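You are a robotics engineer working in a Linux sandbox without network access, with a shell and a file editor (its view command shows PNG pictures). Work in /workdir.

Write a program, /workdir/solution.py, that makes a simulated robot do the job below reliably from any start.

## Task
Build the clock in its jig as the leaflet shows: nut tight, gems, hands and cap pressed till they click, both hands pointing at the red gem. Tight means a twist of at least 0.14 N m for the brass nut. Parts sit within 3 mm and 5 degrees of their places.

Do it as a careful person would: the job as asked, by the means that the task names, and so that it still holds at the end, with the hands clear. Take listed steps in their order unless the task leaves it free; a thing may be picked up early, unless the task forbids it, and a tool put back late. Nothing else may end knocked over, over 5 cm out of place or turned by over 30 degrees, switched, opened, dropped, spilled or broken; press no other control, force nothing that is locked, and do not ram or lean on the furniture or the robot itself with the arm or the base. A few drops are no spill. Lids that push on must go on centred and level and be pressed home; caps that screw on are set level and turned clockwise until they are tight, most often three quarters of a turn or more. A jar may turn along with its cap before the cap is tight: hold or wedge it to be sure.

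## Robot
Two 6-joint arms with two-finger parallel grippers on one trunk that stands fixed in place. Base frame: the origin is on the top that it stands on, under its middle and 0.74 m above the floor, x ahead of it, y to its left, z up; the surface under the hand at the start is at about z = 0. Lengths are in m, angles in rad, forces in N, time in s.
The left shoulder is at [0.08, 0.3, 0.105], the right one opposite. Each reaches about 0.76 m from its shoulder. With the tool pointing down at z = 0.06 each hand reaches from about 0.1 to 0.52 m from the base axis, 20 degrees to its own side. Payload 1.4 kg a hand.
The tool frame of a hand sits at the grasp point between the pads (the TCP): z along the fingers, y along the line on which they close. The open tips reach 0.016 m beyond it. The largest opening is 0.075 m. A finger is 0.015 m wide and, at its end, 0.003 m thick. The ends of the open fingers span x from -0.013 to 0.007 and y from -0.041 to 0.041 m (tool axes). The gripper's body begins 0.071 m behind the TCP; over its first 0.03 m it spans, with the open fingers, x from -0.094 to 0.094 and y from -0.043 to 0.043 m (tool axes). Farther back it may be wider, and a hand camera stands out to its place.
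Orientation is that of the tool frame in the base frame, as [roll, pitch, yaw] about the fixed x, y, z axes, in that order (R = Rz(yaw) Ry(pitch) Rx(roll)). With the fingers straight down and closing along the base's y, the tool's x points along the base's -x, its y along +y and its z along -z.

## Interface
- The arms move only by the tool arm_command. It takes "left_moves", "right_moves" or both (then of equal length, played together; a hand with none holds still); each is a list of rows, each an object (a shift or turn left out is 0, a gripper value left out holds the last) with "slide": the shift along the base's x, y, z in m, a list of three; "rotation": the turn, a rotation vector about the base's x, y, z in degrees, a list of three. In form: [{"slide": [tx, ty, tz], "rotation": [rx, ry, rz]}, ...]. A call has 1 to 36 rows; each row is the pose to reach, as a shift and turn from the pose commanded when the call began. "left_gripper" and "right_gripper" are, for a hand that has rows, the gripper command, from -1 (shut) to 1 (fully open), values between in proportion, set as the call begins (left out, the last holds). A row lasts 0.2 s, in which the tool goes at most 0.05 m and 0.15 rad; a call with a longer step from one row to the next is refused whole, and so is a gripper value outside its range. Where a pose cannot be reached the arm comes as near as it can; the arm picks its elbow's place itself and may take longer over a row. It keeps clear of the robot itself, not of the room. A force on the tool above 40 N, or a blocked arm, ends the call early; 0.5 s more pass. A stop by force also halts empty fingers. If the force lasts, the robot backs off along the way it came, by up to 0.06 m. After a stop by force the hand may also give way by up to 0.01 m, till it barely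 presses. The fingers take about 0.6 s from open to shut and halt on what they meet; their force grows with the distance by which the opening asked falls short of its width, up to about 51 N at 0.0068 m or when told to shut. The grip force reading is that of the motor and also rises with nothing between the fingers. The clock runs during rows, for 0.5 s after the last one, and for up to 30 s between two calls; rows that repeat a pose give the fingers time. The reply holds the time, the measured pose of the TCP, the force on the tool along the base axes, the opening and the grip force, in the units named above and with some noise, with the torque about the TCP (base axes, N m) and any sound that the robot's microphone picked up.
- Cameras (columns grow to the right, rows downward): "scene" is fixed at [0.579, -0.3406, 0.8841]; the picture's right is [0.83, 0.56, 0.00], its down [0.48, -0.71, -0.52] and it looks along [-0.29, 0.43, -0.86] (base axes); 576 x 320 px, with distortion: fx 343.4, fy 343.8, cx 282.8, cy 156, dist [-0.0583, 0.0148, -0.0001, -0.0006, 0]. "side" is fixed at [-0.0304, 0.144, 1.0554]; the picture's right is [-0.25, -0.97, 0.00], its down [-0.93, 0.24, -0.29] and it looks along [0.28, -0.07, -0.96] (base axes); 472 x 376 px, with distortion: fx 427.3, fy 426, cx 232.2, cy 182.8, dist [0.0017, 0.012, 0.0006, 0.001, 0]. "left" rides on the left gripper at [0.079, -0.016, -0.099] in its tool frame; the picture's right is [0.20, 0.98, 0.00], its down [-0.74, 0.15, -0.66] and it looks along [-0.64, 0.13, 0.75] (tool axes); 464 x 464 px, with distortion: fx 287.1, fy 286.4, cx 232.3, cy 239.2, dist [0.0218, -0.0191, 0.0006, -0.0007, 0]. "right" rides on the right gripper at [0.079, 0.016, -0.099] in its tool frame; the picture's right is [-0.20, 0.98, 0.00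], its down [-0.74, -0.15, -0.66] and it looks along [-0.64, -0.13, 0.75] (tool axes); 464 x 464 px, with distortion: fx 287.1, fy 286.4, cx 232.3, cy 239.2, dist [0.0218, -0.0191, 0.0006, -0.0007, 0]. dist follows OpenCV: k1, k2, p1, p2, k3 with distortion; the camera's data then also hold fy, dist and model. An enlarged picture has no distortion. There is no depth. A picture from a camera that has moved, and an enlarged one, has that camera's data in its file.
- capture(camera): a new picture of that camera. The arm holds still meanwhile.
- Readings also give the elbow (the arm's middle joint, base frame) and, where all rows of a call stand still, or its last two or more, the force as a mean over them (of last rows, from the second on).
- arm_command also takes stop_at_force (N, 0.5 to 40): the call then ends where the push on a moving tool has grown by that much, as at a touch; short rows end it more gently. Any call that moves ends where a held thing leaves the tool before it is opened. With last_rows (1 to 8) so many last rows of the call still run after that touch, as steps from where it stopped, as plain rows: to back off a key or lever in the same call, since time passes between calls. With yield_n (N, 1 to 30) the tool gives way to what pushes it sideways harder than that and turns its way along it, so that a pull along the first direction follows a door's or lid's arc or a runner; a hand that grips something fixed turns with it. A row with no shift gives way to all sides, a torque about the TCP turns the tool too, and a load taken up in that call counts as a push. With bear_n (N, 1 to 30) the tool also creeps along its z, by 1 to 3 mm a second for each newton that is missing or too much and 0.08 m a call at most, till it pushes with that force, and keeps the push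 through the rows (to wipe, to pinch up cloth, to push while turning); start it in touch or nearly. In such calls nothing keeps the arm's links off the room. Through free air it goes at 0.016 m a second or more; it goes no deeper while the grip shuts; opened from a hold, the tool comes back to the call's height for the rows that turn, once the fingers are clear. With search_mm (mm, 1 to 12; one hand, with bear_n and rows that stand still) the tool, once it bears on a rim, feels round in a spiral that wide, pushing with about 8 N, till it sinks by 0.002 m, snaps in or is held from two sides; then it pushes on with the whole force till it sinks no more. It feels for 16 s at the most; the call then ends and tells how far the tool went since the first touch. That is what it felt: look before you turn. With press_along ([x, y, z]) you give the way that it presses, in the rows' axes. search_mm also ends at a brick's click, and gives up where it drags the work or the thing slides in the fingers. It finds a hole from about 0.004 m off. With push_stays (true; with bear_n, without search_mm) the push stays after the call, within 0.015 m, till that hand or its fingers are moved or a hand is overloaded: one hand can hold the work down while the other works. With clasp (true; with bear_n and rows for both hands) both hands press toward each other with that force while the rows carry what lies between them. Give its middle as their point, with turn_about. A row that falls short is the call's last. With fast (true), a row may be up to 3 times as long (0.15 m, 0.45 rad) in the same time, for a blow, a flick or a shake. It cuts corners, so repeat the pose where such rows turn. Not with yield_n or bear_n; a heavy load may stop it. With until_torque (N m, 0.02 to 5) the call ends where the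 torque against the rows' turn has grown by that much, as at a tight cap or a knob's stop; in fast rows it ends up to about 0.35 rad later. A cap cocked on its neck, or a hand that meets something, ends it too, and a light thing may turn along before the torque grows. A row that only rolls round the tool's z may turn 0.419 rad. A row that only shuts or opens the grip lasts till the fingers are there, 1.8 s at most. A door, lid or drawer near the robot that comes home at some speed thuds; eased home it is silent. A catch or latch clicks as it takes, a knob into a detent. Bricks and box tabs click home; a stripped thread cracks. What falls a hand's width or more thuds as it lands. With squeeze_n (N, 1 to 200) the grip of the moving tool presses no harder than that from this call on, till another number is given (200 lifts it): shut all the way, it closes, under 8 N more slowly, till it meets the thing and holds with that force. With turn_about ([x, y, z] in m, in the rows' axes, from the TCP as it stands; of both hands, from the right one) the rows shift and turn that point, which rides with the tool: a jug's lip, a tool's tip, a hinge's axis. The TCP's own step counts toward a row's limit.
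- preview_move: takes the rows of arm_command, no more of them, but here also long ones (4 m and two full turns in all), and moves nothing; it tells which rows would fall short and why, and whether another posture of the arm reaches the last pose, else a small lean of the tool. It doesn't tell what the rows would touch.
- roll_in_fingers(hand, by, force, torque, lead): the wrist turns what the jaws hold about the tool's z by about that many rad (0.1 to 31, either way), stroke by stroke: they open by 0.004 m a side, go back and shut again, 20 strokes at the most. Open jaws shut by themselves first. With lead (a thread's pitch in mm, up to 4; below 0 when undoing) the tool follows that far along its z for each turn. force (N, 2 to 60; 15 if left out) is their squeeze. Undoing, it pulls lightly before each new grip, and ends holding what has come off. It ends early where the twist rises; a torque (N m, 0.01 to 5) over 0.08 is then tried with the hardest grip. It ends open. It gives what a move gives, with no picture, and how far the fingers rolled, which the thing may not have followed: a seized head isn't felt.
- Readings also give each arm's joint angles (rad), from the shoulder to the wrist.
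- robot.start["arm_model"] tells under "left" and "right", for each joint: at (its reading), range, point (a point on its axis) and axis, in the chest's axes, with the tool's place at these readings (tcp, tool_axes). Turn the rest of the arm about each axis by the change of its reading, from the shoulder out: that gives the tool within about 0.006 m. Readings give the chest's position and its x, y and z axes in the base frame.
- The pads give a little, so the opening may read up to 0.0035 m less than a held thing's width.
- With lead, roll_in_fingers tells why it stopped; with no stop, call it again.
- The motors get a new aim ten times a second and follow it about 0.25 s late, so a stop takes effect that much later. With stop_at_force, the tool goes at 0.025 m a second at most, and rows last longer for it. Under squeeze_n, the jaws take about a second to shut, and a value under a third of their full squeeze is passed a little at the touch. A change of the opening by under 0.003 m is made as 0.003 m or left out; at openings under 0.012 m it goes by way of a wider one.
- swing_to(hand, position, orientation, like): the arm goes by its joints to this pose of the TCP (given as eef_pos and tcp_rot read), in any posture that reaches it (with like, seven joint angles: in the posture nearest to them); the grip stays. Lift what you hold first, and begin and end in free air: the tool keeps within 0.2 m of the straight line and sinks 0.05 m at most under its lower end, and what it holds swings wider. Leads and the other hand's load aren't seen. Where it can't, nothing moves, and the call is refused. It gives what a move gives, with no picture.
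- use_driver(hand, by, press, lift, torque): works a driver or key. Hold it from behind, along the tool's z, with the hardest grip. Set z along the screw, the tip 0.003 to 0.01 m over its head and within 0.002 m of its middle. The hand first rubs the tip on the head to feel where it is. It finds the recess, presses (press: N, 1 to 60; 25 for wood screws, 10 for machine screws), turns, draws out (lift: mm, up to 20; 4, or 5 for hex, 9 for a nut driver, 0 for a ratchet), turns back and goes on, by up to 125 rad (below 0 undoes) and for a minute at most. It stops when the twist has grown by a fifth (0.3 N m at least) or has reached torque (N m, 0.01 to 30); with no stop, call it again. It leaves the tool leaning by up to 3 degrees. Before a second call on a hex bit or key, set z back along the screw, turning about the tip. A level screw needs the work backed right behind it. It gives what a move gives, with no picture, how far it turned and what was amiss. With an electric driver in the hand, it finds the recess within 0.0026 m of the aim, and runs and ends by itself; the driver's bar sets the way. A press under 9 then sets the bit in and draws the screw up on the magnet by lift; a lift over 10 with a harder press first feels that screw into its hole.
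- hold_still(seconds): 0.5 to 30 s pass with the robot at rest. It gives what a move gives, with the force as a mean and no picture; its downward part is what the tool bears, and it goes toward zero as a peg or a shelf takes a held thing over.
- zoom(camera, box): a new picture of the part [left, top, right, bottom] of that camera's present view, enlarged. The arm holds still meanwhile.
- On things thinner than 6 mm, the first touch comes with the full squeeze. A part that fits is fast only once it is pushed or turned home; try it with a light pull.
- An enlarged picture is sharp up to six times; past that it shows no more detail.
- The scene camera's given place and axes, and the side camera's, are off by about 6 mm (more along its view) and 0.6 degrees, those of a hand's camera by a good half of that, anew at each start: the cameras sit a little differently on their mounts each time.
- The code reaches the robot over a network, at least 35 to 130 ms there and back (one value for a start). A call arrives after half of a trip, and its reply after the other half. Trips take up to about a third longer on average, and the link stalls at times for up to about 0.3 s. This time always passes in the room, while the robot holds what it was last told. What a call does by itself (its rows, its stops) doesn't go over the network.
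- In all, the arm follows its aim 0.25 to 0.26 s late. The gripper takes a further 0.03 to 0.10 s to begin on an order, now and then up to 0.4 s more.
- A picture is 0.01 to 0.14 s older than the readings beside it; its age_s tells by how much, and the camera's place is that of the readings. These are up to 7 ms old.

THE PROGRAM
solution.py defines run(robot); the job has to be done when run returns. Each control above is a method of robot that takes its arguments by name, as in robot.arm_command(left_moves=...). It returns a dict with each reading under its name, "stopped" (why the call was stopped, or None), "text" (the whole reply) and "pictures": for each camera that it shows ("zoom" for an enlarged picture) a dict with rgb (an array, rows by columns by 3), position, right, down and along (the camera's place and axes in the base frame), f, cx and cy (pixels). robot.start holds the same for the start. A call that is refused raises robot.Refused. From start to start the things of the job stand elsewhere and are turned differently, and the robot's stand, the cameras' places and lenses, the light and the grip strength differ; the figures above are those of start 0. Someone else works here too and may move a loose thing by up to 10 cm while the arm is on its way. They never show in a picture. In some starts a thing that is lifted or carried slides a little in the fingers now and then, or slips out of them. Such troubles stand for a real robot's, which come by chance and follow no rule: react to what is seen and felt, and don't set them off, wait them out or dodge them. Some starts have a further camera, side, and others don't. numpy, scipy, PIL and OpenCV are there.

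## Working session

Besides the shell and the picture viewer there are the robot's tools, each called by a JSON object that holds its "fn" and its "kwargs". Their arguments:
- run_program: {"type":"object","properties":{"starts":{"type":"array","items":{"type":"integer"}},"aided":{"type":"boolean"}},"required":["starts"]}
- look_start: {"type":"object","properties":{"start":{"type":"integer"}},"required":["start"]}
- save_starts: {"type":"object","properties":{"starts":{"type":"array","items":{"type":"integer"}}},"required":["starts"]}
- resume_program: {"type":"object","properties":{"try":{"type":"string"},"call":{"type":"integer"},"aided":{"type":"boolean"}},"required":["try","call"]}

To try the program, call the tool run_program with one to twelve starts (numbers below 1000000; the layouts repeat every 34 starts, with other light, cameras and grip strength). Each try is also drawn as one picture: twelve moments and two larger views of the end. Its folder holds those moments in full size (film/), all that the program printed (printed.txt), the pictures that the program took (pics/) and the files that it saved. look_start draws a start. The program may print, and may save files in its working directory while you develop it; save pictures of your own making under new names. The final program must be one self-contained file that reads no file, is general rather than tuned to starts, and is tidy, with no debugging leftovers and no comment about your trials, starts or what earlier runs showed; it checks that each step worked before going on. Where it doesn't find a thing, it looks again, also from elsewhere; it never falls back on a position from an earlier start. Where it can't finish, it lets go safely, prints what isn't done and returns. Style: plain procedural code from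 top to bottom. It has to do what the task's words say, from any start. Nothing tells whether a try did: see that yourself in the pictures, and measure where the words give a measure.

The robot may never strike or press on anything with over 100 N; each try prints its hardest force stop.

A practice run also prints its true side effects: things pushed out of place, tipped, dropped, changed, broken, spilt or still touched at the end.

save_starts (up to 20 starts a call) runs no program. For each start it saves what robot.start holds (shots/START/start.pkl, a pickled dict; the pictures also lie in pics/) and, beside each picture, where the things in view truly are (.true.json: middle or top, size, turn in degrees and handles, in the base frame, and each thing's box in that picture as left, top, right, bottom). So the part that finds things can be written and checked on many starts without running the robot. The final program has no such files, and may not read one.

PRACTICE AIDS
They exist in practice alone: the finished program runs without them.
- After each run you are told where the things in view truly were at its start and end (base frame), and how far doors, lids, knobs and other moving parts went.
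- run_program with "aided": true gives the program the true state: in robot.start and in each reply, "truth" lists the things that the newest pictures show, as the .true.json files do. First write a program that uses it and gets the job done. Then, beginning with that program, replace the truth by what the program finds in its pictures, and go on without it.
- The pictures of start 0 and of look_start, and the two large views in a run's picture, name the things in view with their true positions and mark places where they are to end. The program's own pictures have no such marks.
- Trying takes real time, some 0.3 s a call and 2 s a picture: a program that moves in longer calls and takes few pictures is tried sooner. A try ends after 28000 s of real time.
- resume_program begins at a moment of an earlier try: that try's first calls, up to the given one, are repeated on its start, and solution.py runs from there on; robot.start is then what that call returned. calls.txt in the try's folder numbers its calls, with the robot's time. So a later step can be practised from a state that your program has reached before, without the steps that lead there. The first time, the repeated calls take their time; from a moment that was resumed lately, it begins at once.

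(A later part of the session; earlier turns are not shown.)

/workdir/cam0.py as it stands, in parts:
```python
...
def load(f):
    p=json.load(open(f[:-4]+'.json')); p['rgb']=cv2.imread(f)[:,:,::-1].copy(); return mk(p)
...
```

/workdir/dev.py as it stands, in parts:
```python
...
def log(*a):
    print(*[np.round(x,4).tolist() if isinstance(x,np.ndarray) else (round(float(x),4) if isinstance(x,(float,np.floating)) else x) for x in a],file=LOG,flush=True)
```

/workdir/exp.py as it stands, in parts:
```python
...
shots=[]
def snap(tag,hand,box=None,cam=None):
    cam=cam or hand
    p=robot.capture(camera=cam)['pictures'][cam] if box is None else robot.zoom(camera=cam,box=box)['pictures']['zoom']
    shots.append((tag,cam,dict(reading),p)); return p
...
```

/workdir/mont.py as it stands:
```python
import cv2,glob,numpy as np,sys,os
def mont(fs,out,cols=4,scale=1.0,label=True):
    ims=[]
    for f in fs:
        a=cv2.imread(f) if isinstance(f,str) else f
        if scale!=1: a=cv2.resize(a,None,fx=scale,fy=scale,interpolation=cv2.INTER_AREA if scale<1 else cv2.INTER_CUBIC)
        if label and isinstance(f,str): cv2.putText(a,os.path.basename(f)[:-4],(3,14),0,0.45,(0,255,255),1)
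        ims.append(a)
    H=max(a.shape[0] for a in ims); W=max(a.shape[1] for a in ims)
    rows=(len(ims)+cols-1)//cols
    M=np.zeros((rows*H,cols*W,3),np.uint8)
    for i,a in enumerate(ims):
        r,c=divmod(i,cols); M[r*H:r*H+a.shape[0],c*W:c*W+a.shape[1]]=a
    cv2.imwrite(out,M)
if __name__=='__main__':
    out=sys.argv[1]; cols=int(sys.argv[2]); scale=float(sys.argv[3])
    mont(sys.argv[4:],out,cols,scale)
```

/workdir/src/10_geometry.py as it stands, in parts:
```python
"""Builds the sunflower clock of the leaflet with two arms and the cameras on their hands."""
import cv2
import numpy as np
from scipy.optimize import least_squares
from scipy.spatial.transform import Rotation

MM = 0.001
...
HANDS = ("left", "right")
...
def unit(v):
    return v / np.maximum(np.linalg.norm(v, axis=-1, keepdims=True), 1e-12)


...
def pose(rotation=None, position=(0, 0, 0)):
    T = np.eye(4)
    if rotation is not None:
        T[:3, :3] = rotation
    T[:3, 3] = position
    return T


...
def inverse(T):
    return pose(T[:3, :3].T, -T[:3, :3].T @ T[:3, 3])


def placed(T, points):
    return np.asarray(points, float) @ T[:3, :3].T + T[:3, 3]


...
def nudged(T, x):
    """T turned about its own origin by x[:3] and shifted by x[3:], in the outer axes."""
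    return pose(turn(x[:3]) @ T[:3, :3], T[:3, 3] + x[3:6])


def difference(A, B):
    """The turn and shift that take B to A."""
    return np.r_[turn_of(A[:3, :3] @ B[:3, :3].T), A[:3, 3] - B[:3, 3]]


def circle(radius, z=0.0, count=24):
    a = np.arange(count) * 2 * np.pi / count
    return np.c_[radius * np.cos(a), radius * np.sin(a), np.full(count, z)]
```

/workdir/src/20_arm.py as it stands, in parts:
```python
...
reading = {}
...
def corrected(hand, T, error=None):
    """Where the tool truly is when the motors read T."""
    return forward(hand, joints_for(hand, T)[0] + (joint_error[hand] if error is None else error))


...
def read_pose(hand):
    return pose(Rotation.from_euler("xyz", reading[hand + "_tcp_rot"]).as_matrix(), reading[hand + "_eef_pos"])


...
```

View /workdir/v/a.png

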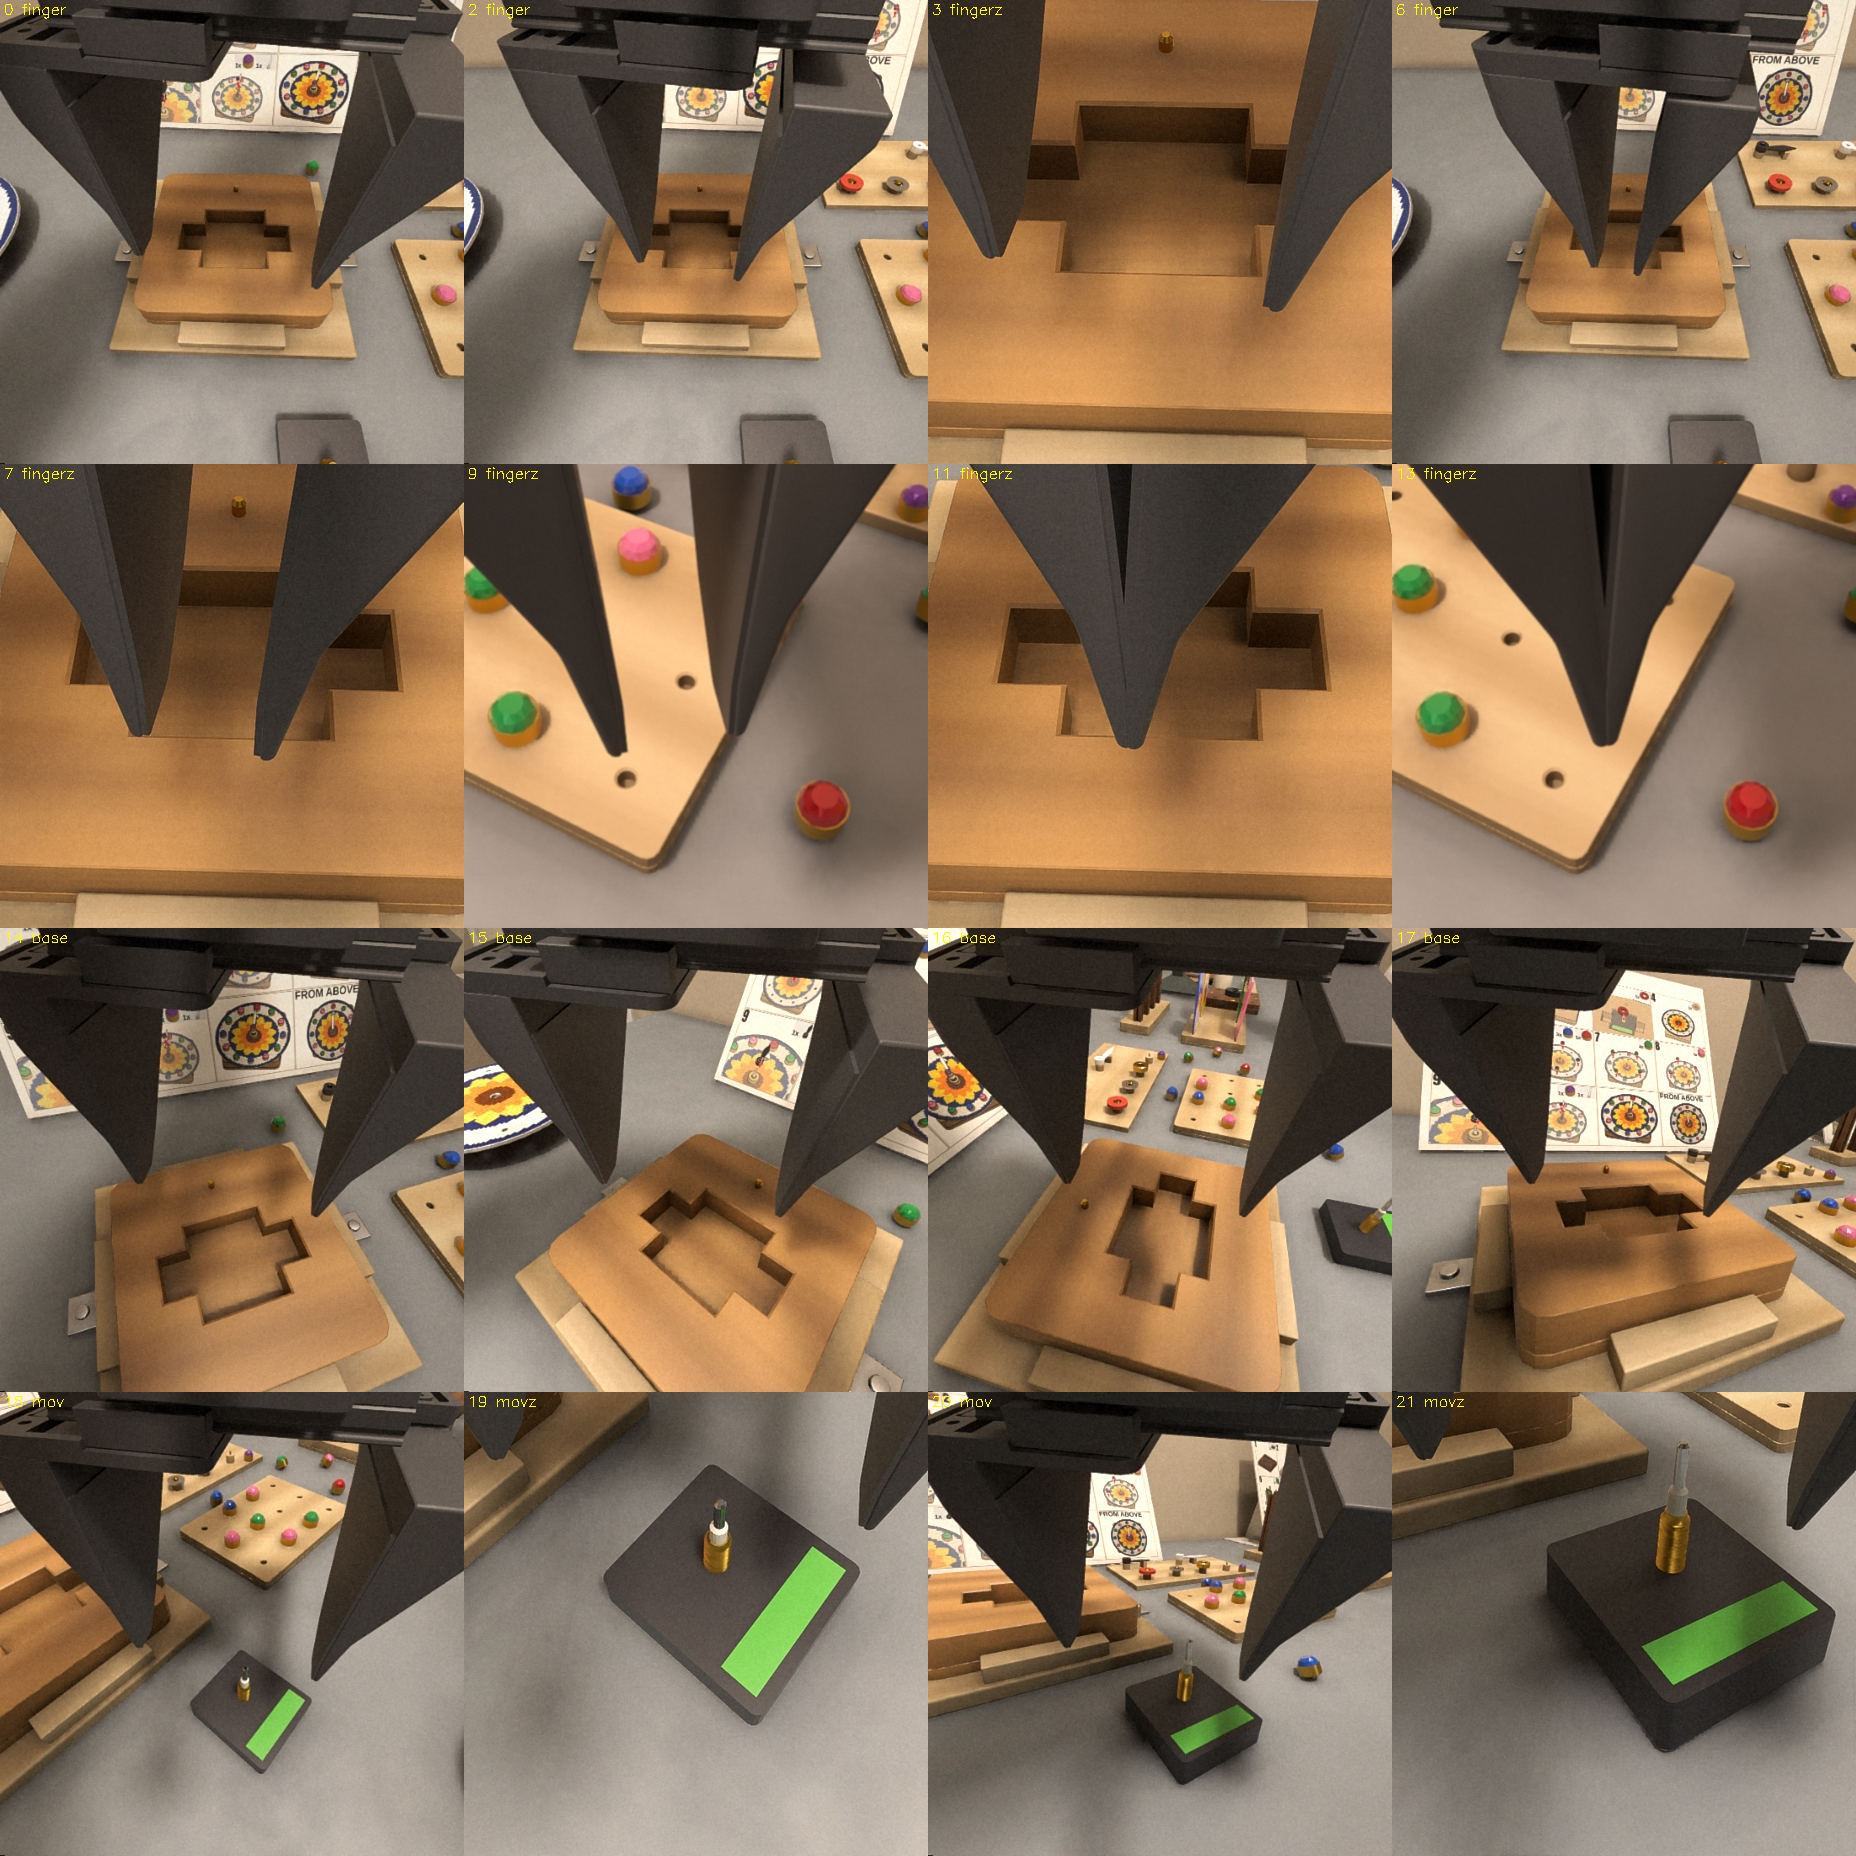

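```bash
cd /workdir && python3 - <<'E'
s=open('src/10_geometry.py').read()
s=s.replace('''import cv2
import numpy as np
from scipy.optimize import least_squares
''','''from types import SimpleNamespace as Record

import cv2
import numpy as np
from scipy.optimize import least_squares
from scipy.spatial import ConvexHull
''')
open('src/10_geometry.py','w').write(s)
E
cat > src/15_shapes.py <<'E'


# ---------------------------------------------------------------- shapes: lists of convex solids and flat marks, in mm

def solid(colour, points):
    points = np.asarray(points, float) * MM
    planes = ConvexHull(points).equations
    return Record(colour=colour, points=points, planes=planes[np.unique(planes.round(5), axis=0, return_index=True)[1]])


def mark(colour, outline, z):
    """A flat patch that faces up. Its outline runs anticlockwise."""
    return Record(colour=colour, points=np.c_[np.asarray(outline)[:, :2], np.full(len(outline), z)] * MM, planes=None)


def lathe(colour, *rings, at=(0, 0)):
    return solid(colour, np.concatenate([circle(radius, z, 32) + [*at, 0] for radius, z in rings]))


def spot(colour, radius, z, at=(0, 0)):
    return mark(colour, circle(radius) + [*at, 0], z)


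def oblong(x0, x1, y0, y1, corner=0.0):
    middles = ((x1 - corner, y1 - corner), (x0 + corner, y1 - corner), (x0 + corner, y0 + corner), (x1 - corner, y0 + corner))
    return np.array([(x + corner * np.cos(a), y + corner * np.sin(a)) for i, (x, y) in enumerate(middles)
                     for a in (i + np.linspace(0, 1, 5 if corner else 1)) * np.pi / 2])


def prism(colour, outline, bottom, top):
    return solid(colour, [(x, y, z) for z in (bottom, top) for x, y in outline])


def mosaic(colour, inside, z, cell=2.8):
    """The patch of the dial's tiles whose middles pass the test inside(radius, angle)."""
    x, y = np.meshgrid(*2 * [(np.arange(68) - 33.5) * cell])
    tiles = np.kron(inside(np.hypot(x, y), np.arctan2(y, x)), np.ones((6, 6))).astype(np.uint8)
    outline = max(cv2.findContours(tiles, cv2.RETR_EXTERNAL, cv2.CHAIN_APPROX_SIMPLE)[0], key=len)[::-1, 0]
    return mark(colour, (np.round((outline + 0.5) / 6) - 34) * cell, z)

E
cat > src/30_vision.py <<'E'


# ---------------------------------------------------------------- pictures

# Hue and its spread in degrees, saturation from and to, brightness from and to (the table's is about 1).
COLOURS = {
    "red": (0, 12, 0.55, 1, 0.2, 9), "pink": (340, 14, 0.25, 0.68, 0.5, 9), "blue": (222, 16, 0.45, 1, 0.15, 9),
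    "green": (138, 22, 0.4, 1, 0.12, 9), "purple": (280, 24, 0.35, 1, 0.15, 9), "label": (108, 14, 0.45, 1, 0.4, 9),
    "rubber": (5, 9, 0.6, 1, 0.4, 9), "brass": (40, 10, 0.7, 1, 0.2, 9), "steel": (0, 180, 0, 0.25, 0.3, 9),
    "black": (0, 180, 0, 0.4, 0, 0.55), "white": (0, 180, 0, 0.22, 0.9, 9), "table": (0, 180, 0, 0.13, 0.45, 9),
    "pine": (35, 8, 0.27, 0.55, 0.5, 9), "oak": (29, 6, 0.52, 0.75, 0.3, 9), "navy": (228, 20, 0.35, 1, 0.1, 1),
    "yellow": (50, 8, 0.6, 1, 0.6, 9), "orange": (28, 9, 0.75, 1, 0.7, 9), "brown": (20, 12, 0.5, 1, 0.1, 0.8),
}

mount_given = {}
mount_error = {hand: np.zeros(6) for hand in HANDS}
table_colour = {}


def camera_pose(picture):
    axes = np.array([picture["right"], picture["down"], picture["along"]], float).T
    return pose(Rotation.from_matrix(axes).as_matrix(), picture["position"])


def mount(hand):
    return nudged(mount_given[hand], mount_error[hand])


def view_of(camera, picture):
    view = Record(camera=camera, raw=picture["rgb"].astype(np.float32), given=camera_pose(picture),
                  K=np.array([[picture["f"], 0, picture["cx"]], [0, picture.get("fy", picture["f"]), picture["cy"]], [0, 0, 1]]),
                  dist=np.array(picture.get("dist", np.zeros(5)), float), gap=reading.get(camera + "_finger_gap"))
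    return refreshed(view)


def refreshed(view):
    """Applies what is known by now of the arm, the camera's mount and its colour cast."""
    view.rgb = view.raw / table_colour.get(view.camera, np.float32(130))
    view.T, view.gripper = view.given, []
    if view.camera in HANDS:
        view.read = view.given @ inverse(mount_given[view.camera])
        view.tool = corrected(view.camera, view.read)
        view.T = view.tool @ mount(view.camera)
        view.gripper = gripper_shape(view.gap)
    view.eye = view.T[:3, 3]
    return view


def project(view, points):
    local = (np.asarray(points, float) - view.eye) @ view.T[:3, :3]
    flat = local[..., :2] / np.maximum(local[..., 2:], 1e-3)
    x, y = flat[..., 0], flat[..., 1]
    k1, k2, p1, p2 = view.dist[:4]
    r2 = np.minimum(x * x + y * y, 2.0)
    grow = 1 + k1 * r2 + k2 * r2 * r2
    bent = np.stack([x * grow + 2 * p1 * x * y + p2 * (r2 + 2 * x * x), y * grow + 2 * p2 * x * y + p1 * (r2 + 2 * y * y)], -1)
    return bent * view.K.diagonal()[:2] + view.K[:2, 2]


def on_plane(view, pixels, z):
    flat = cv2.undistortPoints(np.asarray(pixels, float).reshape(-1, 1, 2), view.K, view.dist).reshape(-1, 2)
    rays = np.c_[flat, np.ones(len(flat))] @ view.T[:3, :3].T
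    return view.eye + rays * ((z - view.eye[2]) / np.minimum(rays[:, 2:], -1e-3))


def pixel_size(view, point):
    return max((point - view.eye) @ view.T[:3, 2], 0.02) / view.K[0, 0]


def sample(view, pixels):
    pixels = pixels.astype(np.float32)
    return cv2.remap(view.rgb, pixels[..., 0], pixels[..., 1], cv2.INTER_LINEAR, borderMode=cv2.BORDER_REPLICATE)


def likeness(rgb, colour):
    """From 0 to 1: how well each pixel has this colour."""
    hue, spread, dull, vivid, dark, bright = COLOURS[colour]
    h, s, v = np.moveaxis(cv2.cvtColor(np.ascontiguousarray(rgb, np.float32), cv2.COLOR_RGB2HSV), -1, 0)
    v = np.log(v + 0.01)
    margins = [(spread - np.abs((h - hue + 180) % 360 - 180)) / 6 + (spread >= 180), (s - dull) / 0.1 + (dull == 0),
               (vivid - s) / 0.1 + (vivid == 1), (v - np.log(dark + 0.002)) / 0.4, (np.log(bright) - v) / 0.4]
    return np.clip(np.min(margins, axis=0) + 0.5, 0, 1)


def blocked(eye, points, solids, margin=0.0, reach=1.0):
    """Which of the lines of sight from the eye to the points meet one of the solids."""
    hit = np.zeros(len(points), bool)
    for piece in solids:
        if piece.planes is not None:
            rate = (points - eye) @ piece.planes[:, :3].T + 1e-15
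            crossing = (margin - piece.planes[:, 3] - piece.planes[:, :3] @ eye) / rate
            hit |= np.where(rate < 0, crossing, 0).max(1) < np.minimum(np.where(rate > 0, crossing, 9).min(1), reach)
    return hit


def in_sight(view, points, margin=1.0 * MM):
    pixels = project(view, points)
    seen = np.all((pixels > 2) & (pixels < np.array(view.rgb.shape[1::-1]) - 3), axis=1)
    if view.gripper:
        back = inverse(view.tool)
        seen[seen] = ~blocked(placed(back, view.eye), placed(back, points[seen]), view.gripper, margin)
    return seen


# ---------------------------------------------------------------- fitting a shape to a picture

def outline_of(view, shape, T, count=300):
    """Points on the edges of the shape that can be seen, with the edges' outward normals in the picture and colours."""
    eye = placed(inverse(T), view.eye)
    loops = []
    for piece in shape:
        corners = piece.points
        if piece.planes is not None:
            corners = corners[cv2.convexHull(project(view, placed(T, corners)).astype(np.float32), clockwise=True, returnPoints=False)[:, 0]]
        elif eye[2] < corners[0, 2]:
            continue
        corners = np.r_[corners, corners[:1]]
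        loops.append((piece, corners, np.r_[0, np.cumsum(np.linalg.norm(np.diff(corners, axis=0), axis=1))]))
    spacing = max(sum(way[-1] for _, _, way in loops) / count, 1.5 * pixel_size(view, T[:3, 3]))
    points, normals, colours = [], [], []
    for piece, corners, way in loops:
        at = np.arange(min(spacing, way[-1]) / 2, way[-1], spacing)
        here, ahead = (np.stack([np.interp(s, way, c) for c in corners.T], 1) for s in (at, at + 0.01 * MM))
        others = [other for other in shape if other is not piece]
        free = ~blocked(eye, here, others, -0.1 * MM) & in_sight(view, placed(T, here), 0.5 * MM)
        if piece.colour:
            free &= ~blocked(eye, here, [other for other in others if other.colour == piece.colour and piece.planes is not None], 0.1 * MM, 9)
        along = unit(project(view, placed(T, ahead[free])) - project(view, placed(T, here[free])))
        points.append(here[free])
        normals.append(along[:, ::-1] * [-1, 1])
        colours += [piece.colour or ""] * free.sum()
    return np.concatenate(points), np.concatenate(normals), np.array(colours)


def seek_edges(view, pixels, normals, colours, reach):
    """How far along each normal the picture's edge lies, within reach, and from 0 to 1 how clear it is."""
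    step = max(reach / 8, 0.5)
    half = max(int(round(0.9 / step)), 1)
    offsets = np.arange(-int(reach / step) - 1 - 2 * half, int(reach / step) + 2 + 2 * half) * step
    lines = pixels[:, None] + normals[:, None] * offsets[:, None]
    rgb = np.mean([sample(view, lines + side * step * normals[:, None, ::-1] * [-1, 1]) for side in (-1, 0, 1)], axis=0)
    tone = np.log(rgb + 0.12)
    tone -= 0.6 * tone.mean(-1, keepdims=True)
    score = np.linalg.norm(tone[:, 3 * half:-half] - tone[:, half:-3 * half], axis=-1)
    weight = np.ones_like(score)
    for colour in set(colours) - {""}:
        like = likeness(rgb[colours == colour], colour)
        weight[colours == colour] = (0.15 + 0.85 * like[:, :-4 * half]) * (1 - 0.6 * like[:, 4 * half:])
    offsets, rows = offsets[2 * half:-2 * half], np.arange(len(score))
    peaks = (score[:, 1:-1] >= score[:, :-2]) & (score[:, 1:-1] >= score[:, 2:])
    strength = (score / (score + 0.08) * weight)[:, 1:-1] * peaks
    best = np.argmax(strength * np.exp(-0.7 * (offsets[1:-1] / reach) ** 2), axis=1)
    before, peak, after = (score[rows, best + i] for i in range(3))
    fraction = np.clip(0.5 * (after - before) / (2 * peak - before - after + 1e-9), -0.5, 0.5)
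    return offsets[best + 1] + fraction * step, np.clip(1.6 * strength[rows, best], 0, 1)


def fit(views, shape, start, slack, reach, axes=np.eye(3), count=300):
    """Moves the shape till its edges lie on those in the views.

    slack: how far (rad and m, about and along the axes) it may be expected to lie from start.
    reach: how far edges are sought at first. The result's quality runs from 0 to 1.
    """
    prior = np.kron(np.eye(2), axes.T) / np.asarray(slack)[:, None]
    T = start
    for scale in (1, 1, 0.6, 0.4, 0.25, 0.15, 0.1, 0.1):
        rows, misses, weights, spans = [], [], [], []
        for view in views:
            points, normals, colours = outline_of(view, shape, T, count)
            if len(points) < 8:
                continue
            points = placed(T, points)
            pixels = project(view, points)
            size = pixel_size(view, T[:3, 3])
            span = max(scale * reach / size, 1.5, 0.35 * MM / size)
            miss, clear = seek_edges(view, pixels, normals, colours, span)
            slope = np.stack([np.sum((project(view, points + 1e-5 * e) - pixels) * normals, 1) for e in np.eye(3)], 1) / 1e-5
            noise = max(0.7, 0.12 * MM / size)
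            rows.append(np.c_[np.cross(points - T[:3, 3], slope), slope] / noise)
            misses.append(miss / noise)
            weights.append(clear)
            spans.append(np.full(len(miss), span / noise))
        if not rows:
            return Record(T=start, quality=0.0, points=0, knowledge=np.zeros((6, 6)))
        rows, misses, weights, spans = (np.concatenate(part) for part in (rows, misses, weights, spans))
        move, pull = np.zeros(6), prior.T @ prior @ difference(start, T)
        for _ in range(4):
            trust = weights / (1 + ((misses - rows @ move) / (0.35 * spans)) ** 2)
            knowledge = rows.T @ (rows * trust[:, None])
            move = np.linalg.solve(knowledge + prior.T @ prior, rows.T @ (trust * misses) + pull)
        T = nudged(T, move)
    return Record(T=T, quality=float(np.mean(trust)), points=len(trust), knowledge=knowledge)
E
cat > vis.py <<'E'
# offline helpers: from vis import *
import glob,pickle,sys,time
exec(''.join(open(f).read() for f in sorted(glob.glob('/workdir/src/*.py'))))
from mont import mont
np.set_printoptions(precision=2,suppress=True,linewidth=170)
def begin(start):
    reading.update({k:v for k,v in start.items() if k.startswith(HANDS)})
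    for h in HANDS: mount_given[h]=inverse(read_pose(h))@camera_pose(start['pictures'][h])
def draw(view,items,scale=1,crop=None,flip=True):
    im=cv2.resize(view.raw[:,:,::-1].astype(np.uint8),None,fx=scale,fy=scale,interpolation=cv2.INTER_CUBIC); allp=[]
    for shape,T in items:
        P,N,C=outline_of(view,shape,T,600)
        uv=(project(view,placed(T,P))+.5)*scale-.5; allp.append(uv)
        for u in uv: cv2.circle(im,tuple(np.round(u*16).astype(int)),8,(0,255,0),-1,cv2.LINE_AA,4)
    if crop and allp and len(np.concatenate(allp)):
        a=np.concatenate(allp); c=(a.min(0)+a.max(0))/2; r=int(np.ptp(a,axis=0).max()/2*1.25+8)
        im=cv2.resize(cv2.getRectSubPix(im,(2*r,2*r),tuple(map(float,c))),(crop,crop),interpolation=cv2.INTER_AREA)
    return im[::-1,::-1].copy() if flip else im
def text(im,s):
    cv2.putText(im,str(s),(3,13),0,.45,(0,0,0),3); cv2.putText(im,str(s),(3,13),0,.45,(0,255,255),1); return im
E
python3 - <<'E'
import pickle,numpy as np
for s in (0,1,2):
    st=pickle.load(open(f'/workdir/shots/{s}/start.pkl','rb'))
    print({k:v for k,v in st['pictures']['left'].items() if k!='rgb'}, st['left_eef_pos'],st['left_tcp_rot'],st['left_finger_gap'])
T,sh=pickle.load(open('/workdir/runs/008_start68/shots.pkl','rb'))
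print([(s[2][s[1]+'_finger_gap'],s[2][s[1]+'_grasp_force']) for s in sh[:14]]); print({k:v for k,v in sh[3][3].items() if k!='rgb'})
E
```

```text
{'position': array([0.32  , 0.2809, 0.2147]), 'right': array([-0.2114,  0.9773, -0.0124]), 'down': array([0.7328, 0.1668, 0.6598]), 'along': array([ 0.6469,  0.1303, -0.7514]), 'f': 287.1, 'cx': 232.3, 'cy': 239.2, 'fy': 286.4, 'dist': array([ 0.0218, -0.0191,  0.0006, -0.0007,  0.    ]), 'model': 'radial', 'age_s': 0.031} [0.3995, 0.2963, 0.1161] [-3.131, 0.007, -3.131] 0.075
{'position': array([0.3206, 0.2805, 0.229 ]), 'right': array([-0.2129,  0.977 , -0.0099]), 'down': array([0.7326, 0.1663, 0.6601]), 'along': array([ 0.6466,  0.1334, -0.7511]), 'f': 287.1, 'cx': 232.3, 'cy': 239.2, 'fy': 286.4, 'dist': array([ 0.0218, -0.0191,  0.0006, -0.0007,  0.    ]), 'model': 'radial', 'age_s': 0.035} [0.3994, 0.2965, 0.1304] [-3.133, 0.007, -3.131] 0.075
{'position': array([0.3207, 0.2804, 0.2315]), 'right': array([-0.2098,  0.9777, -0.0099]), 'down': array([0.7332, 0.164 , 0.6599]), 'along': array([ 0.6468,  0.1312, -0.7513]), 'f': 287.1, 'cx': 232.3, 'cy': 239.2, 'fy': 286.4, 'dist': array([ 0.0218, -0.0191,  0.0006, -0.0007,  0.    ]), 'model': 'radial', 'age_s': 0.085} [0.3996, 0.2968, 0.1328] [-3.135, 0.007, -3.135] 0.075
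[(0.075, 0.1), (0.075, 0.1), (0.04, 0.2), (0.04, 0.2), (0.04, 0.1), (0.04, 0.1), (0.0161, 0.1), (0.0161, 0.1), (0.0161, 0.1), (0.0161, 0.1), (0.0, 39.2), (0.0, 39.2), (0.0, 39.0), (0.0, 39.0)]
{'position': array([0.1712, 0.1196, 0.2481]), 'right': array([-0.032 ,  0.9995, -0.0063]), 'down': array([0.7545, 0.0282, 0.6557]), 'along': array([ 0.6555,  0.0162, -0.7551]), 'f': 832.2, 'cx': 238.3, 'cy': 316.5, 'age_s': 0.13}
```

```bash
cd /workdir && cat > shapefit.py <<'E'
from vis import *
import vis
from scipy.spatial import cKDTree
def shapefit(make,p,groups,iters=(3,2,1.5,1,.7,.5,.4,.4),prior=2.0,verbose=True):
    """make(p,view)->shape ; groups: list of Record(views,T,slack,T0); p dict of floats (mm)."""
    names=[k for k in p if not k.startswith('_')]; p0=dict(p); p=dict(p)
    for reach in iters:
        n=len(names); N=n+6*len(groups); H=np.zeros((N,N)); g=np.zeros(N); q=[]
        for gi,G in enumerate(groups):
            for v in G.views:
                shape=make(p,v); T=G.T
                P,Nn,C=outline_of(v,shape,T,400)
                if len(P)<8: continue
                W=placed(T,P); uv=project(v,W); size=pixel_size(v,T[:3,3]); span=max(reach*MM/size,1.5)
                miss,clear=seek_edges(v,uv,Nn,C,span)
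                slope=np.stack([np.sum((project(v,W+1e-5*e)-uv)*Nn,1) for e in np.eye(3)],1)/1e-5
                J=np.zeros((len(P),N)); J[:,n+6*gi:n+6*gi+6]=np.c_[np.cross(W-T[:3,3],slope),slope]
                for i,k in enumerate(names):
                    P2,N2,C2=outline_of(v,make({**p,k:p[k]+.1},v),T,1500); u2=project(v,placed(T,P2))
                    d,j=cKDTree(np.c_[u2,N2*3]).query(np.c_[uv,Nn*3])
                    e=np.sum((u2[j]-uv)*N2[j],1)/.1; J[:,i]=np.where((d<3)&(abs(e)*size/MM<4),e,0)
                w=clear/(1+(miss/(.35*span))**2); q.append(w.mean()); w=w/max(.7,.12*MM/size)**2
                H+=J.T@(J*w[:,None]); g+=J.T@(w*miss)
            s=slice(n+6*gi,n+6*gi+6); L=np.diag(1/np.array(G.slack)**2); H[s,s]+=L; g[s]+=L@difference(G.T0,G.T)
        H[:n,:n]+=np.eye(n)/prior**2; g[:n]+=np.array([p0[k]-p[k] for k in names])/prior**2
        x=np.linalg.solve(H,g)
        for i,k in enumerate(names): p[k]+=x[i]
        for gi,G in enumerate(groups): G.T=nudged(G.T,x[n+6*gi:n+6*gi+6])
    sd=np.sqrt(np.diag(np.linalg.inv(H)))
    if verbose: print('q',np.array(q),'\n',{k:(round(p[k],2),round(sd[i],2)) for i,k in enumerate(names)})
    return p
def group(views,T,slack): return Record(views=views,T=T,T0=T,slack=slack)
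def load8(run):
    T,sh=pickle.load(open(f'/workdir/runs/{run}/shots.pkl','rb'))
    st=pickle.load(open('/workdir/shots/0/start.pkl','rb')); begin(st); out=[]
    for s in sh:
        cam,r,p=s[-3:]; reading.update({k:v for k,v in r.items() if k.startswith(HANDS)})
        v=view_of(cam,p); v.tag=s[0]; out.append(v)
    return T,out
E
cat > src/16_parts.py <<'E'

def gripper_shape(gap):
    return []
E
cat > f1.py <<'E'
from shapefit import *
p=dict(xa=-2,xb=3,ta=3,zk=-4,xc=-12,xd=7,tk=7.5,xe=15,ze=-48,ye0=2,ye1=25,xh=-90,yh=2,y0=0)
def make(p,v):
    out=[]
    for s in (1,-1):
        g=v.gap/2/MM
        ring=lambda z,x0,x1,y0,y1:[(x,s*(g+y),z) for x in (x0,x1) for y in (y0,y1)]
        knee=ring(p['zk'],p['xc'],p['xd'],0,p['tk'])
        out+=[solid('black',ring(16,p['xa'],p['xb'],p['y0'],p['ta'])+knee),
              solid('black',knee+[(p['xe'],s*(g+y),p['ze']) for y in (p['ye0'],p['ye1'])]+[(p['xh'],s*(g+y),-60) for y in (p['yh'],p['yh']+10)])]
    return out
if __name__=='__main__':
    T,vs=load8('008_start68')
    mont([draw(v,[(make(p,v),v.tool)]) for v in [vs[i] for i in (0,2,3,7,1,8,9,13)]],'v/a.png',4)
E
python3 f1.py
```

```text
(no output)
```

View /workdir/v/a.png

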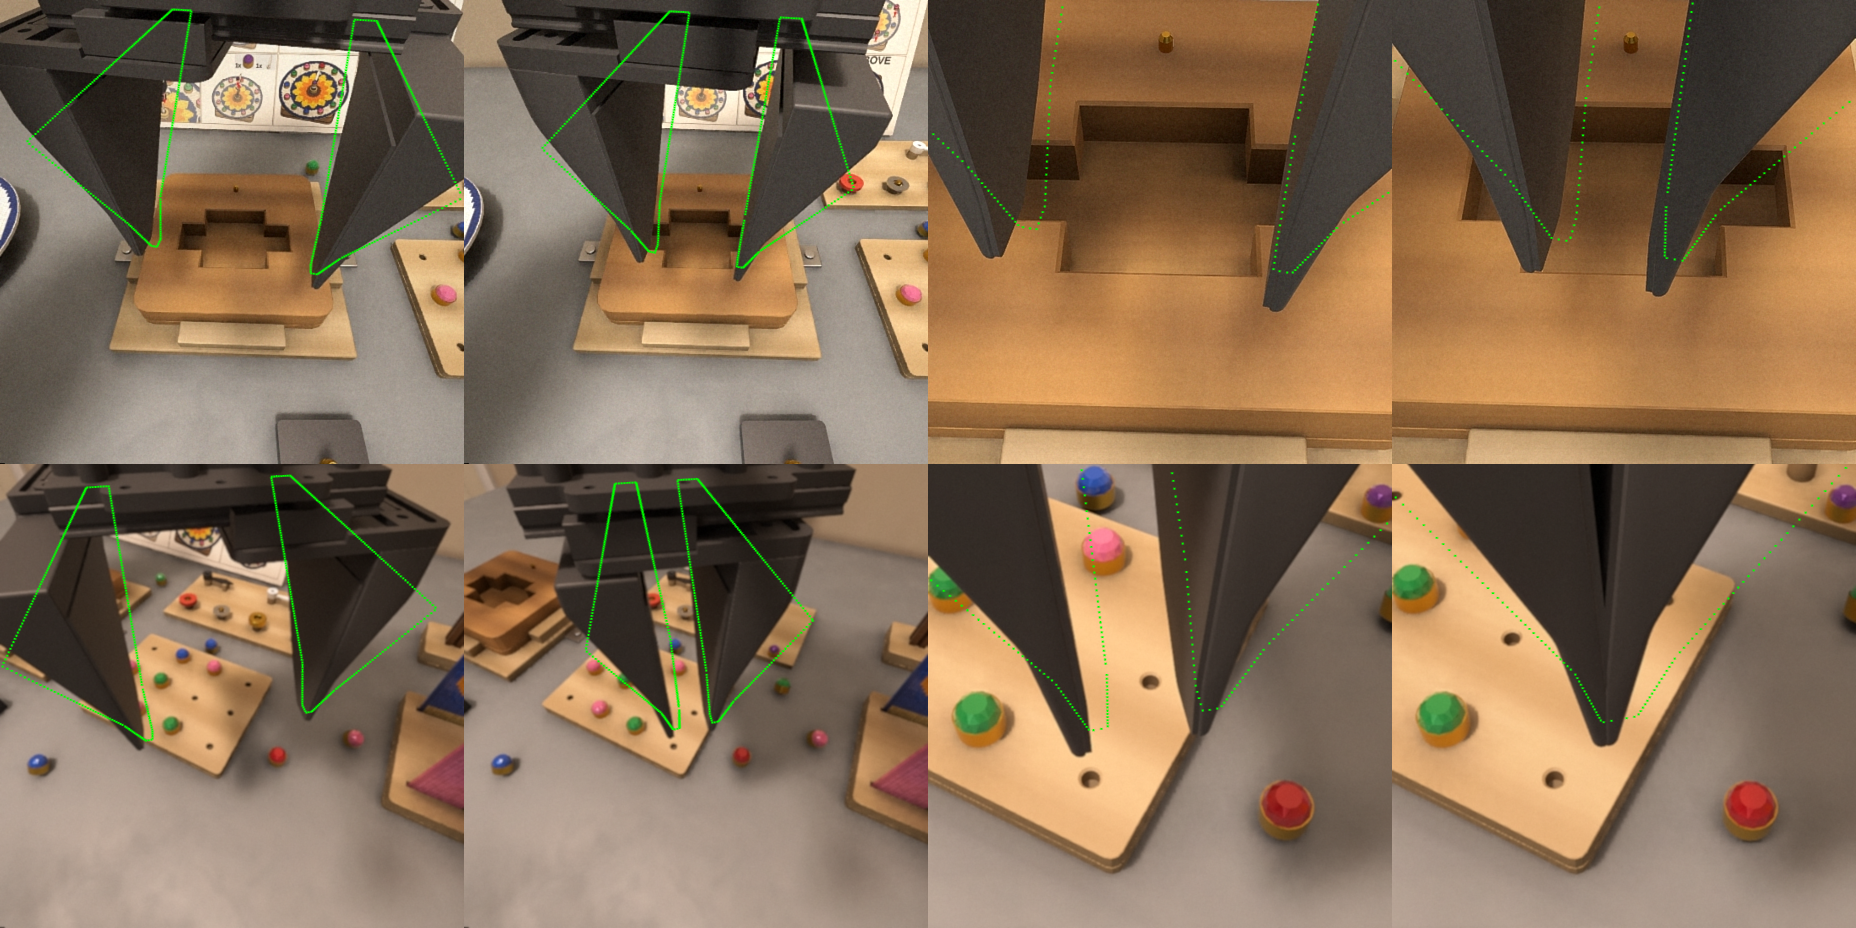

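```bash
cd /workdir && cat > f2.py <<'E'
from shapefit import *
T,vs=load8('008_start68')
def tri(obs):
    A=[];b=[]
    for i,s,uv in obs:
        v=vs[i]; n=cv2.undistortPoints(463-np.array(uv,float).reshape(1,1,2),v.K,v.dist).ravel()
        M=mount(v.camera); d=unit(M[:3,:3]@np.r_[n,1]); o=M[:3,3].copy()
        if s<0: d=d*[1,-1,1]; o=o*[1,-1,1]
        o[1]-=v.gap/2
        Pm=np.eye(3)-np.outer(d,d); A.append(Pm); b.append(Pm@o)
    A=np.concatenate(A); b=np.concatenate(b); x=np.linalg.lstsq(A,b,rcond=None)[0]; return x/MM,np.abs(A@x-b).max()/MM
print(mount('left')[:3,3])
print('tip-',tri([(0,-1,(316,288)),(2,-1,(273,280)),(6,-1,(245,274))]))
print('tip+',tri([(0,1,(140,254)),(2,1,(178,261)),(6,1,(205,266))]))
print('corner in',tri([(0,-1,(418,116)),(2,-1,(331,106)),(6,-1,(276,100))]))
print('corner out',tri([(2,-1,(426,117)),(6,-1,(370,108))]))
print('heel',tri([(0,1,(160,85)),(2,1,(196,88)),(6,1,(222,92))]))
E
python3 f2.py; python3 mont.py v/a.png 3 1.3 runs/005_start25/pics/047_right.png runs/005_start25/pics/05[0258]_zoom.png runs/005_start25/pics/060_zoom.png runs/005_start25/pics/055_right.png
```

```text
[ 0.08 -0.02 -0.1 ]
tip- (array([15.7 ,  0.72,  6.71]), np.float64(0.26971684674314406))
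tip+ (array([15.89,  0.38,  4.83]), np.float64(0.11056681945963154))
corner in (array([ 16.02,   4.76, -68.78]), np.float64(0.2735689051339002))
corner out (array([ 12.37,  25.52, -67.03]), np.float64(0.34639079018544683))
heel (array([-47.84,   6.4 , -40.38]), np.float64(0.3319887729044055))
```

View /workdir/v/a.png

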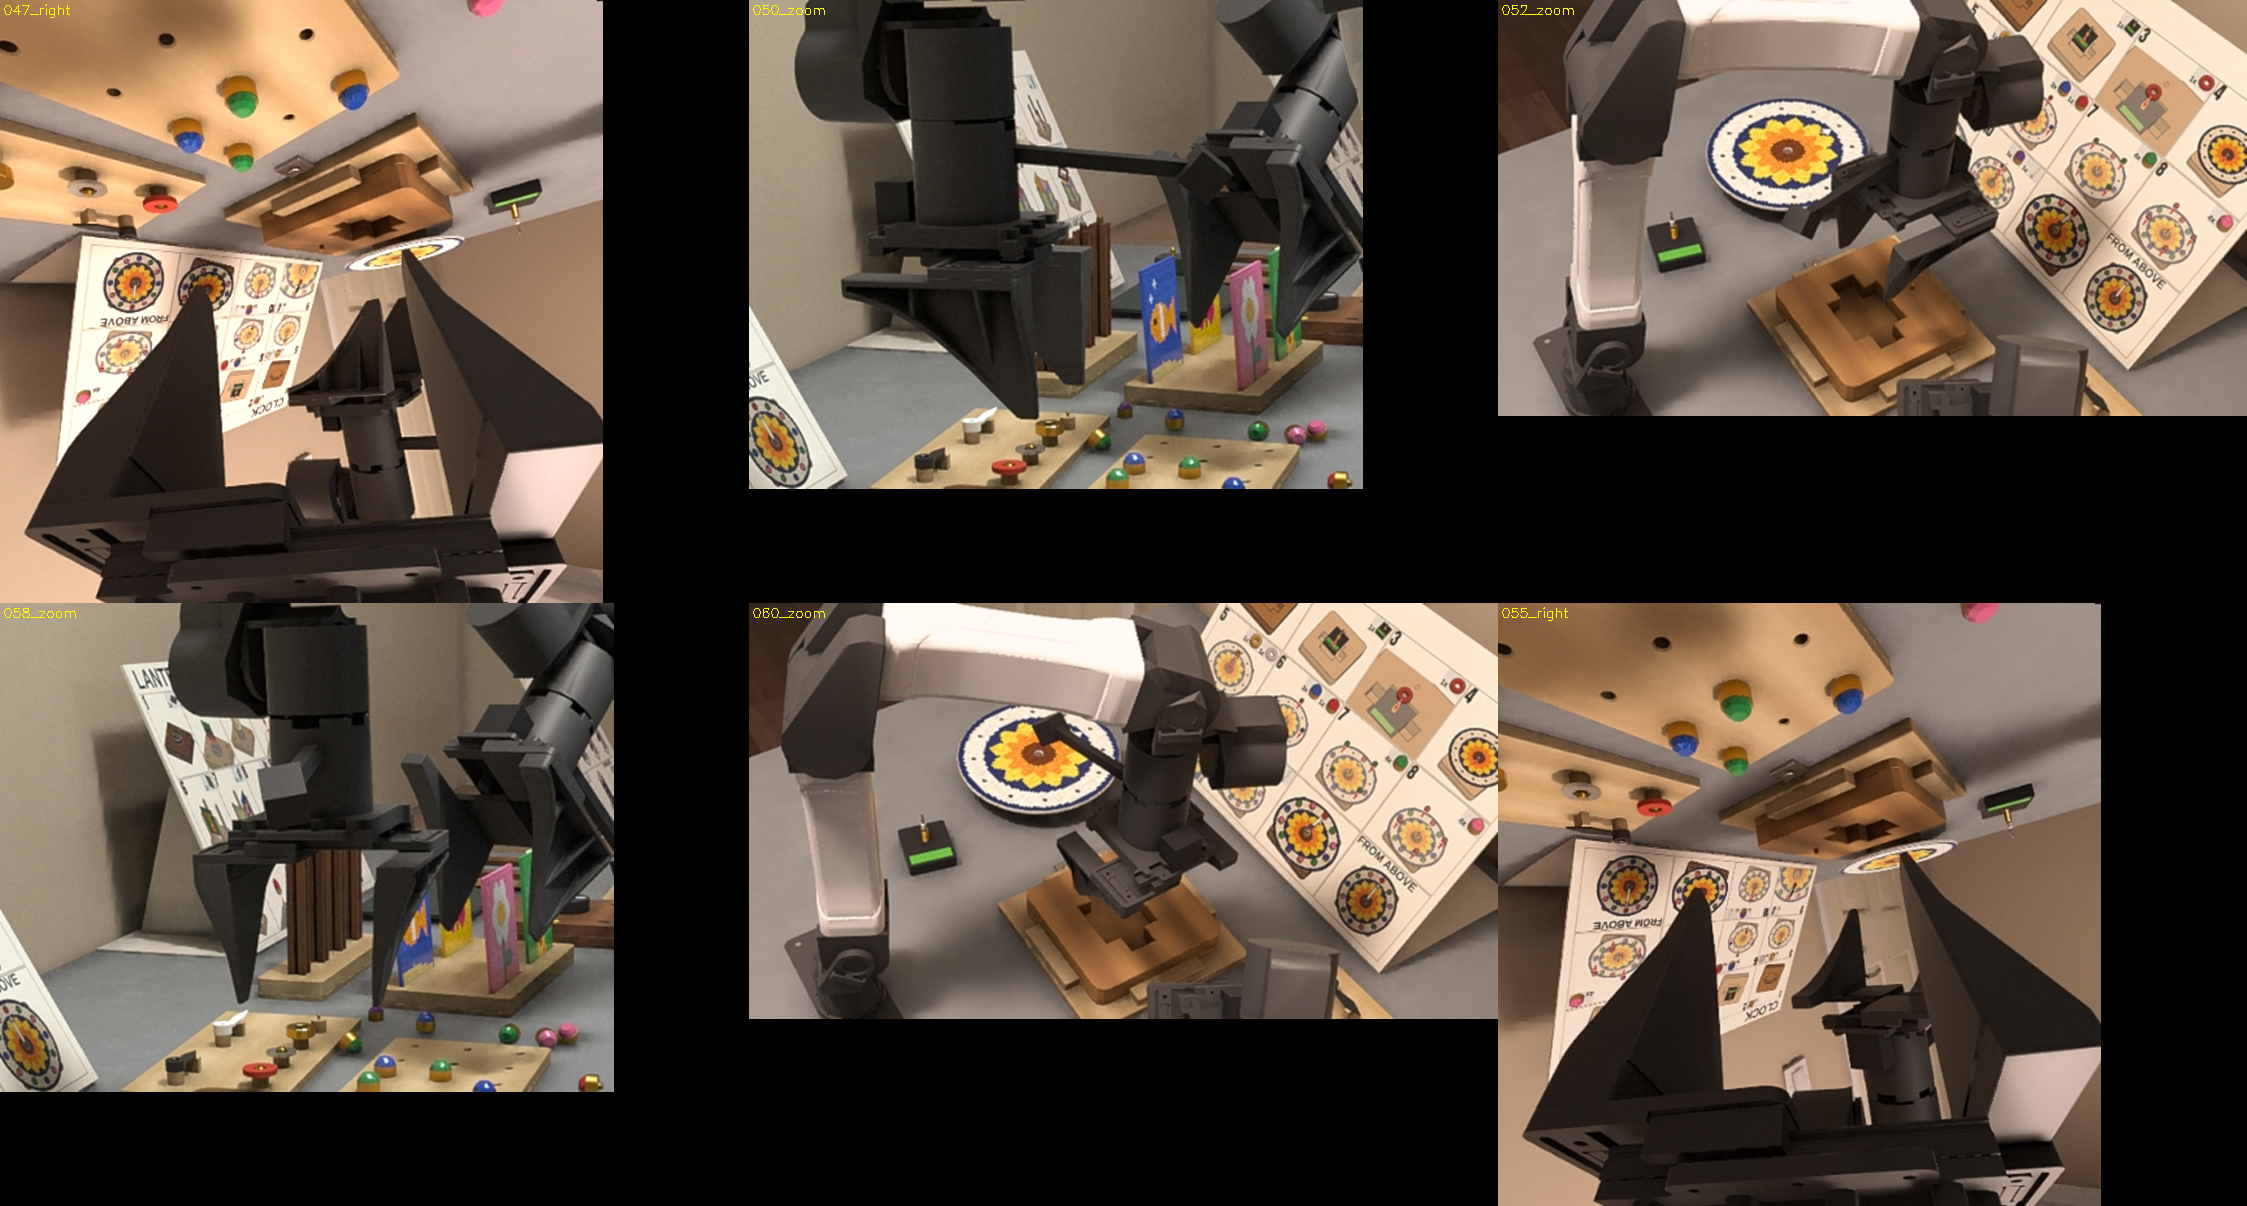

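```bash
cd /workdir && cat > f3.py <<'E'
from shapefit import *
res={h:[] for h in HANDS}
for s in range(34):
    st=pickle.load(open(f'shots/{s}/start.pkl','rb')); begin(st)
    for h in HANDS:
        v=view_of(h,st['pictures'][h]); g=v.raw.max(-1)
        tips=[]
        m=(cv2.GaussianBlur(g,(0,0),.7)<75).astype(np.uint8); m[:150]=0
        n,l=cv2.connectedComponents(m); m=l==np.bincount(l[400:][m[400:]>0]).argmax()
        for sl in (slice(90,232),slice(232,380)):
            ys,xs=np.nonzero(m[:,sl]); y=ys.min(); tips.append((xs[ys<=y+1].mean()+sl.start,y))
        M=mount(h); d=[unit(M[:3,:3]@np.r_[cv2.undistortPoints(np.array(t,float).reshape(1,1,2),v.K,v.dist).ravel(),1]) for t in tips]
        # points P -+ 38.5mm y
        A=np.c_[d[0],-d[1]]; t=np.linalg.lstsq(A,np.array([0,-.077,0]),rcond=None)[0]
        P=M[:3,3]+(d[0]*t[0]+d[1]*t[1])/2
        res[h].append(np.r_[P/MM,np.abs(A@t-[0,-.077,0]).max()/MM])
for h in HANDS:
    a=np.array(res[h]); a=a[a[:,3]<1.5]; print(h,len(a),np.median(a,0),a.std(0)); print(a[:12])
E
python3 f3.py
```

```text
left 9 [ 7.17 -1.37 13.25  0.34] [120.65  15.96 240.33   0.26]
[[   7.12   -0.06   16.29    0.77]
 [   6.56    0.61   19.19    0.14]
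 [   8.16   -5.71    5.75    0.3 ]
 [   8.15   -1.37   12.83    0.53]
 [  10.24   -2.52   12.57    0.34]
 [   7.95   -3.62   12.65    0.05]
 [-376.23   48.68  778.16    0.82]
 [   6.01   -2.54   15.5     0.31]
 [   7.17    2.7    13.25    0.72]]
right 6 [ 4.88  1.16 15.27  0.3 ] [1.87 1.89 2.83 0.15]
[[ 5.02  4.3  16.77  0.26]
 [ 6.81  1.96 12.02  0.16]
 [ 1.4  -0.3  17.94  0.34]
 [ 4.32 -1.79 17.53  0.12]
 [ 7.06  1.42 13.77  0.54]
 [ 4.74  0.89 10.56  0.43]]
```

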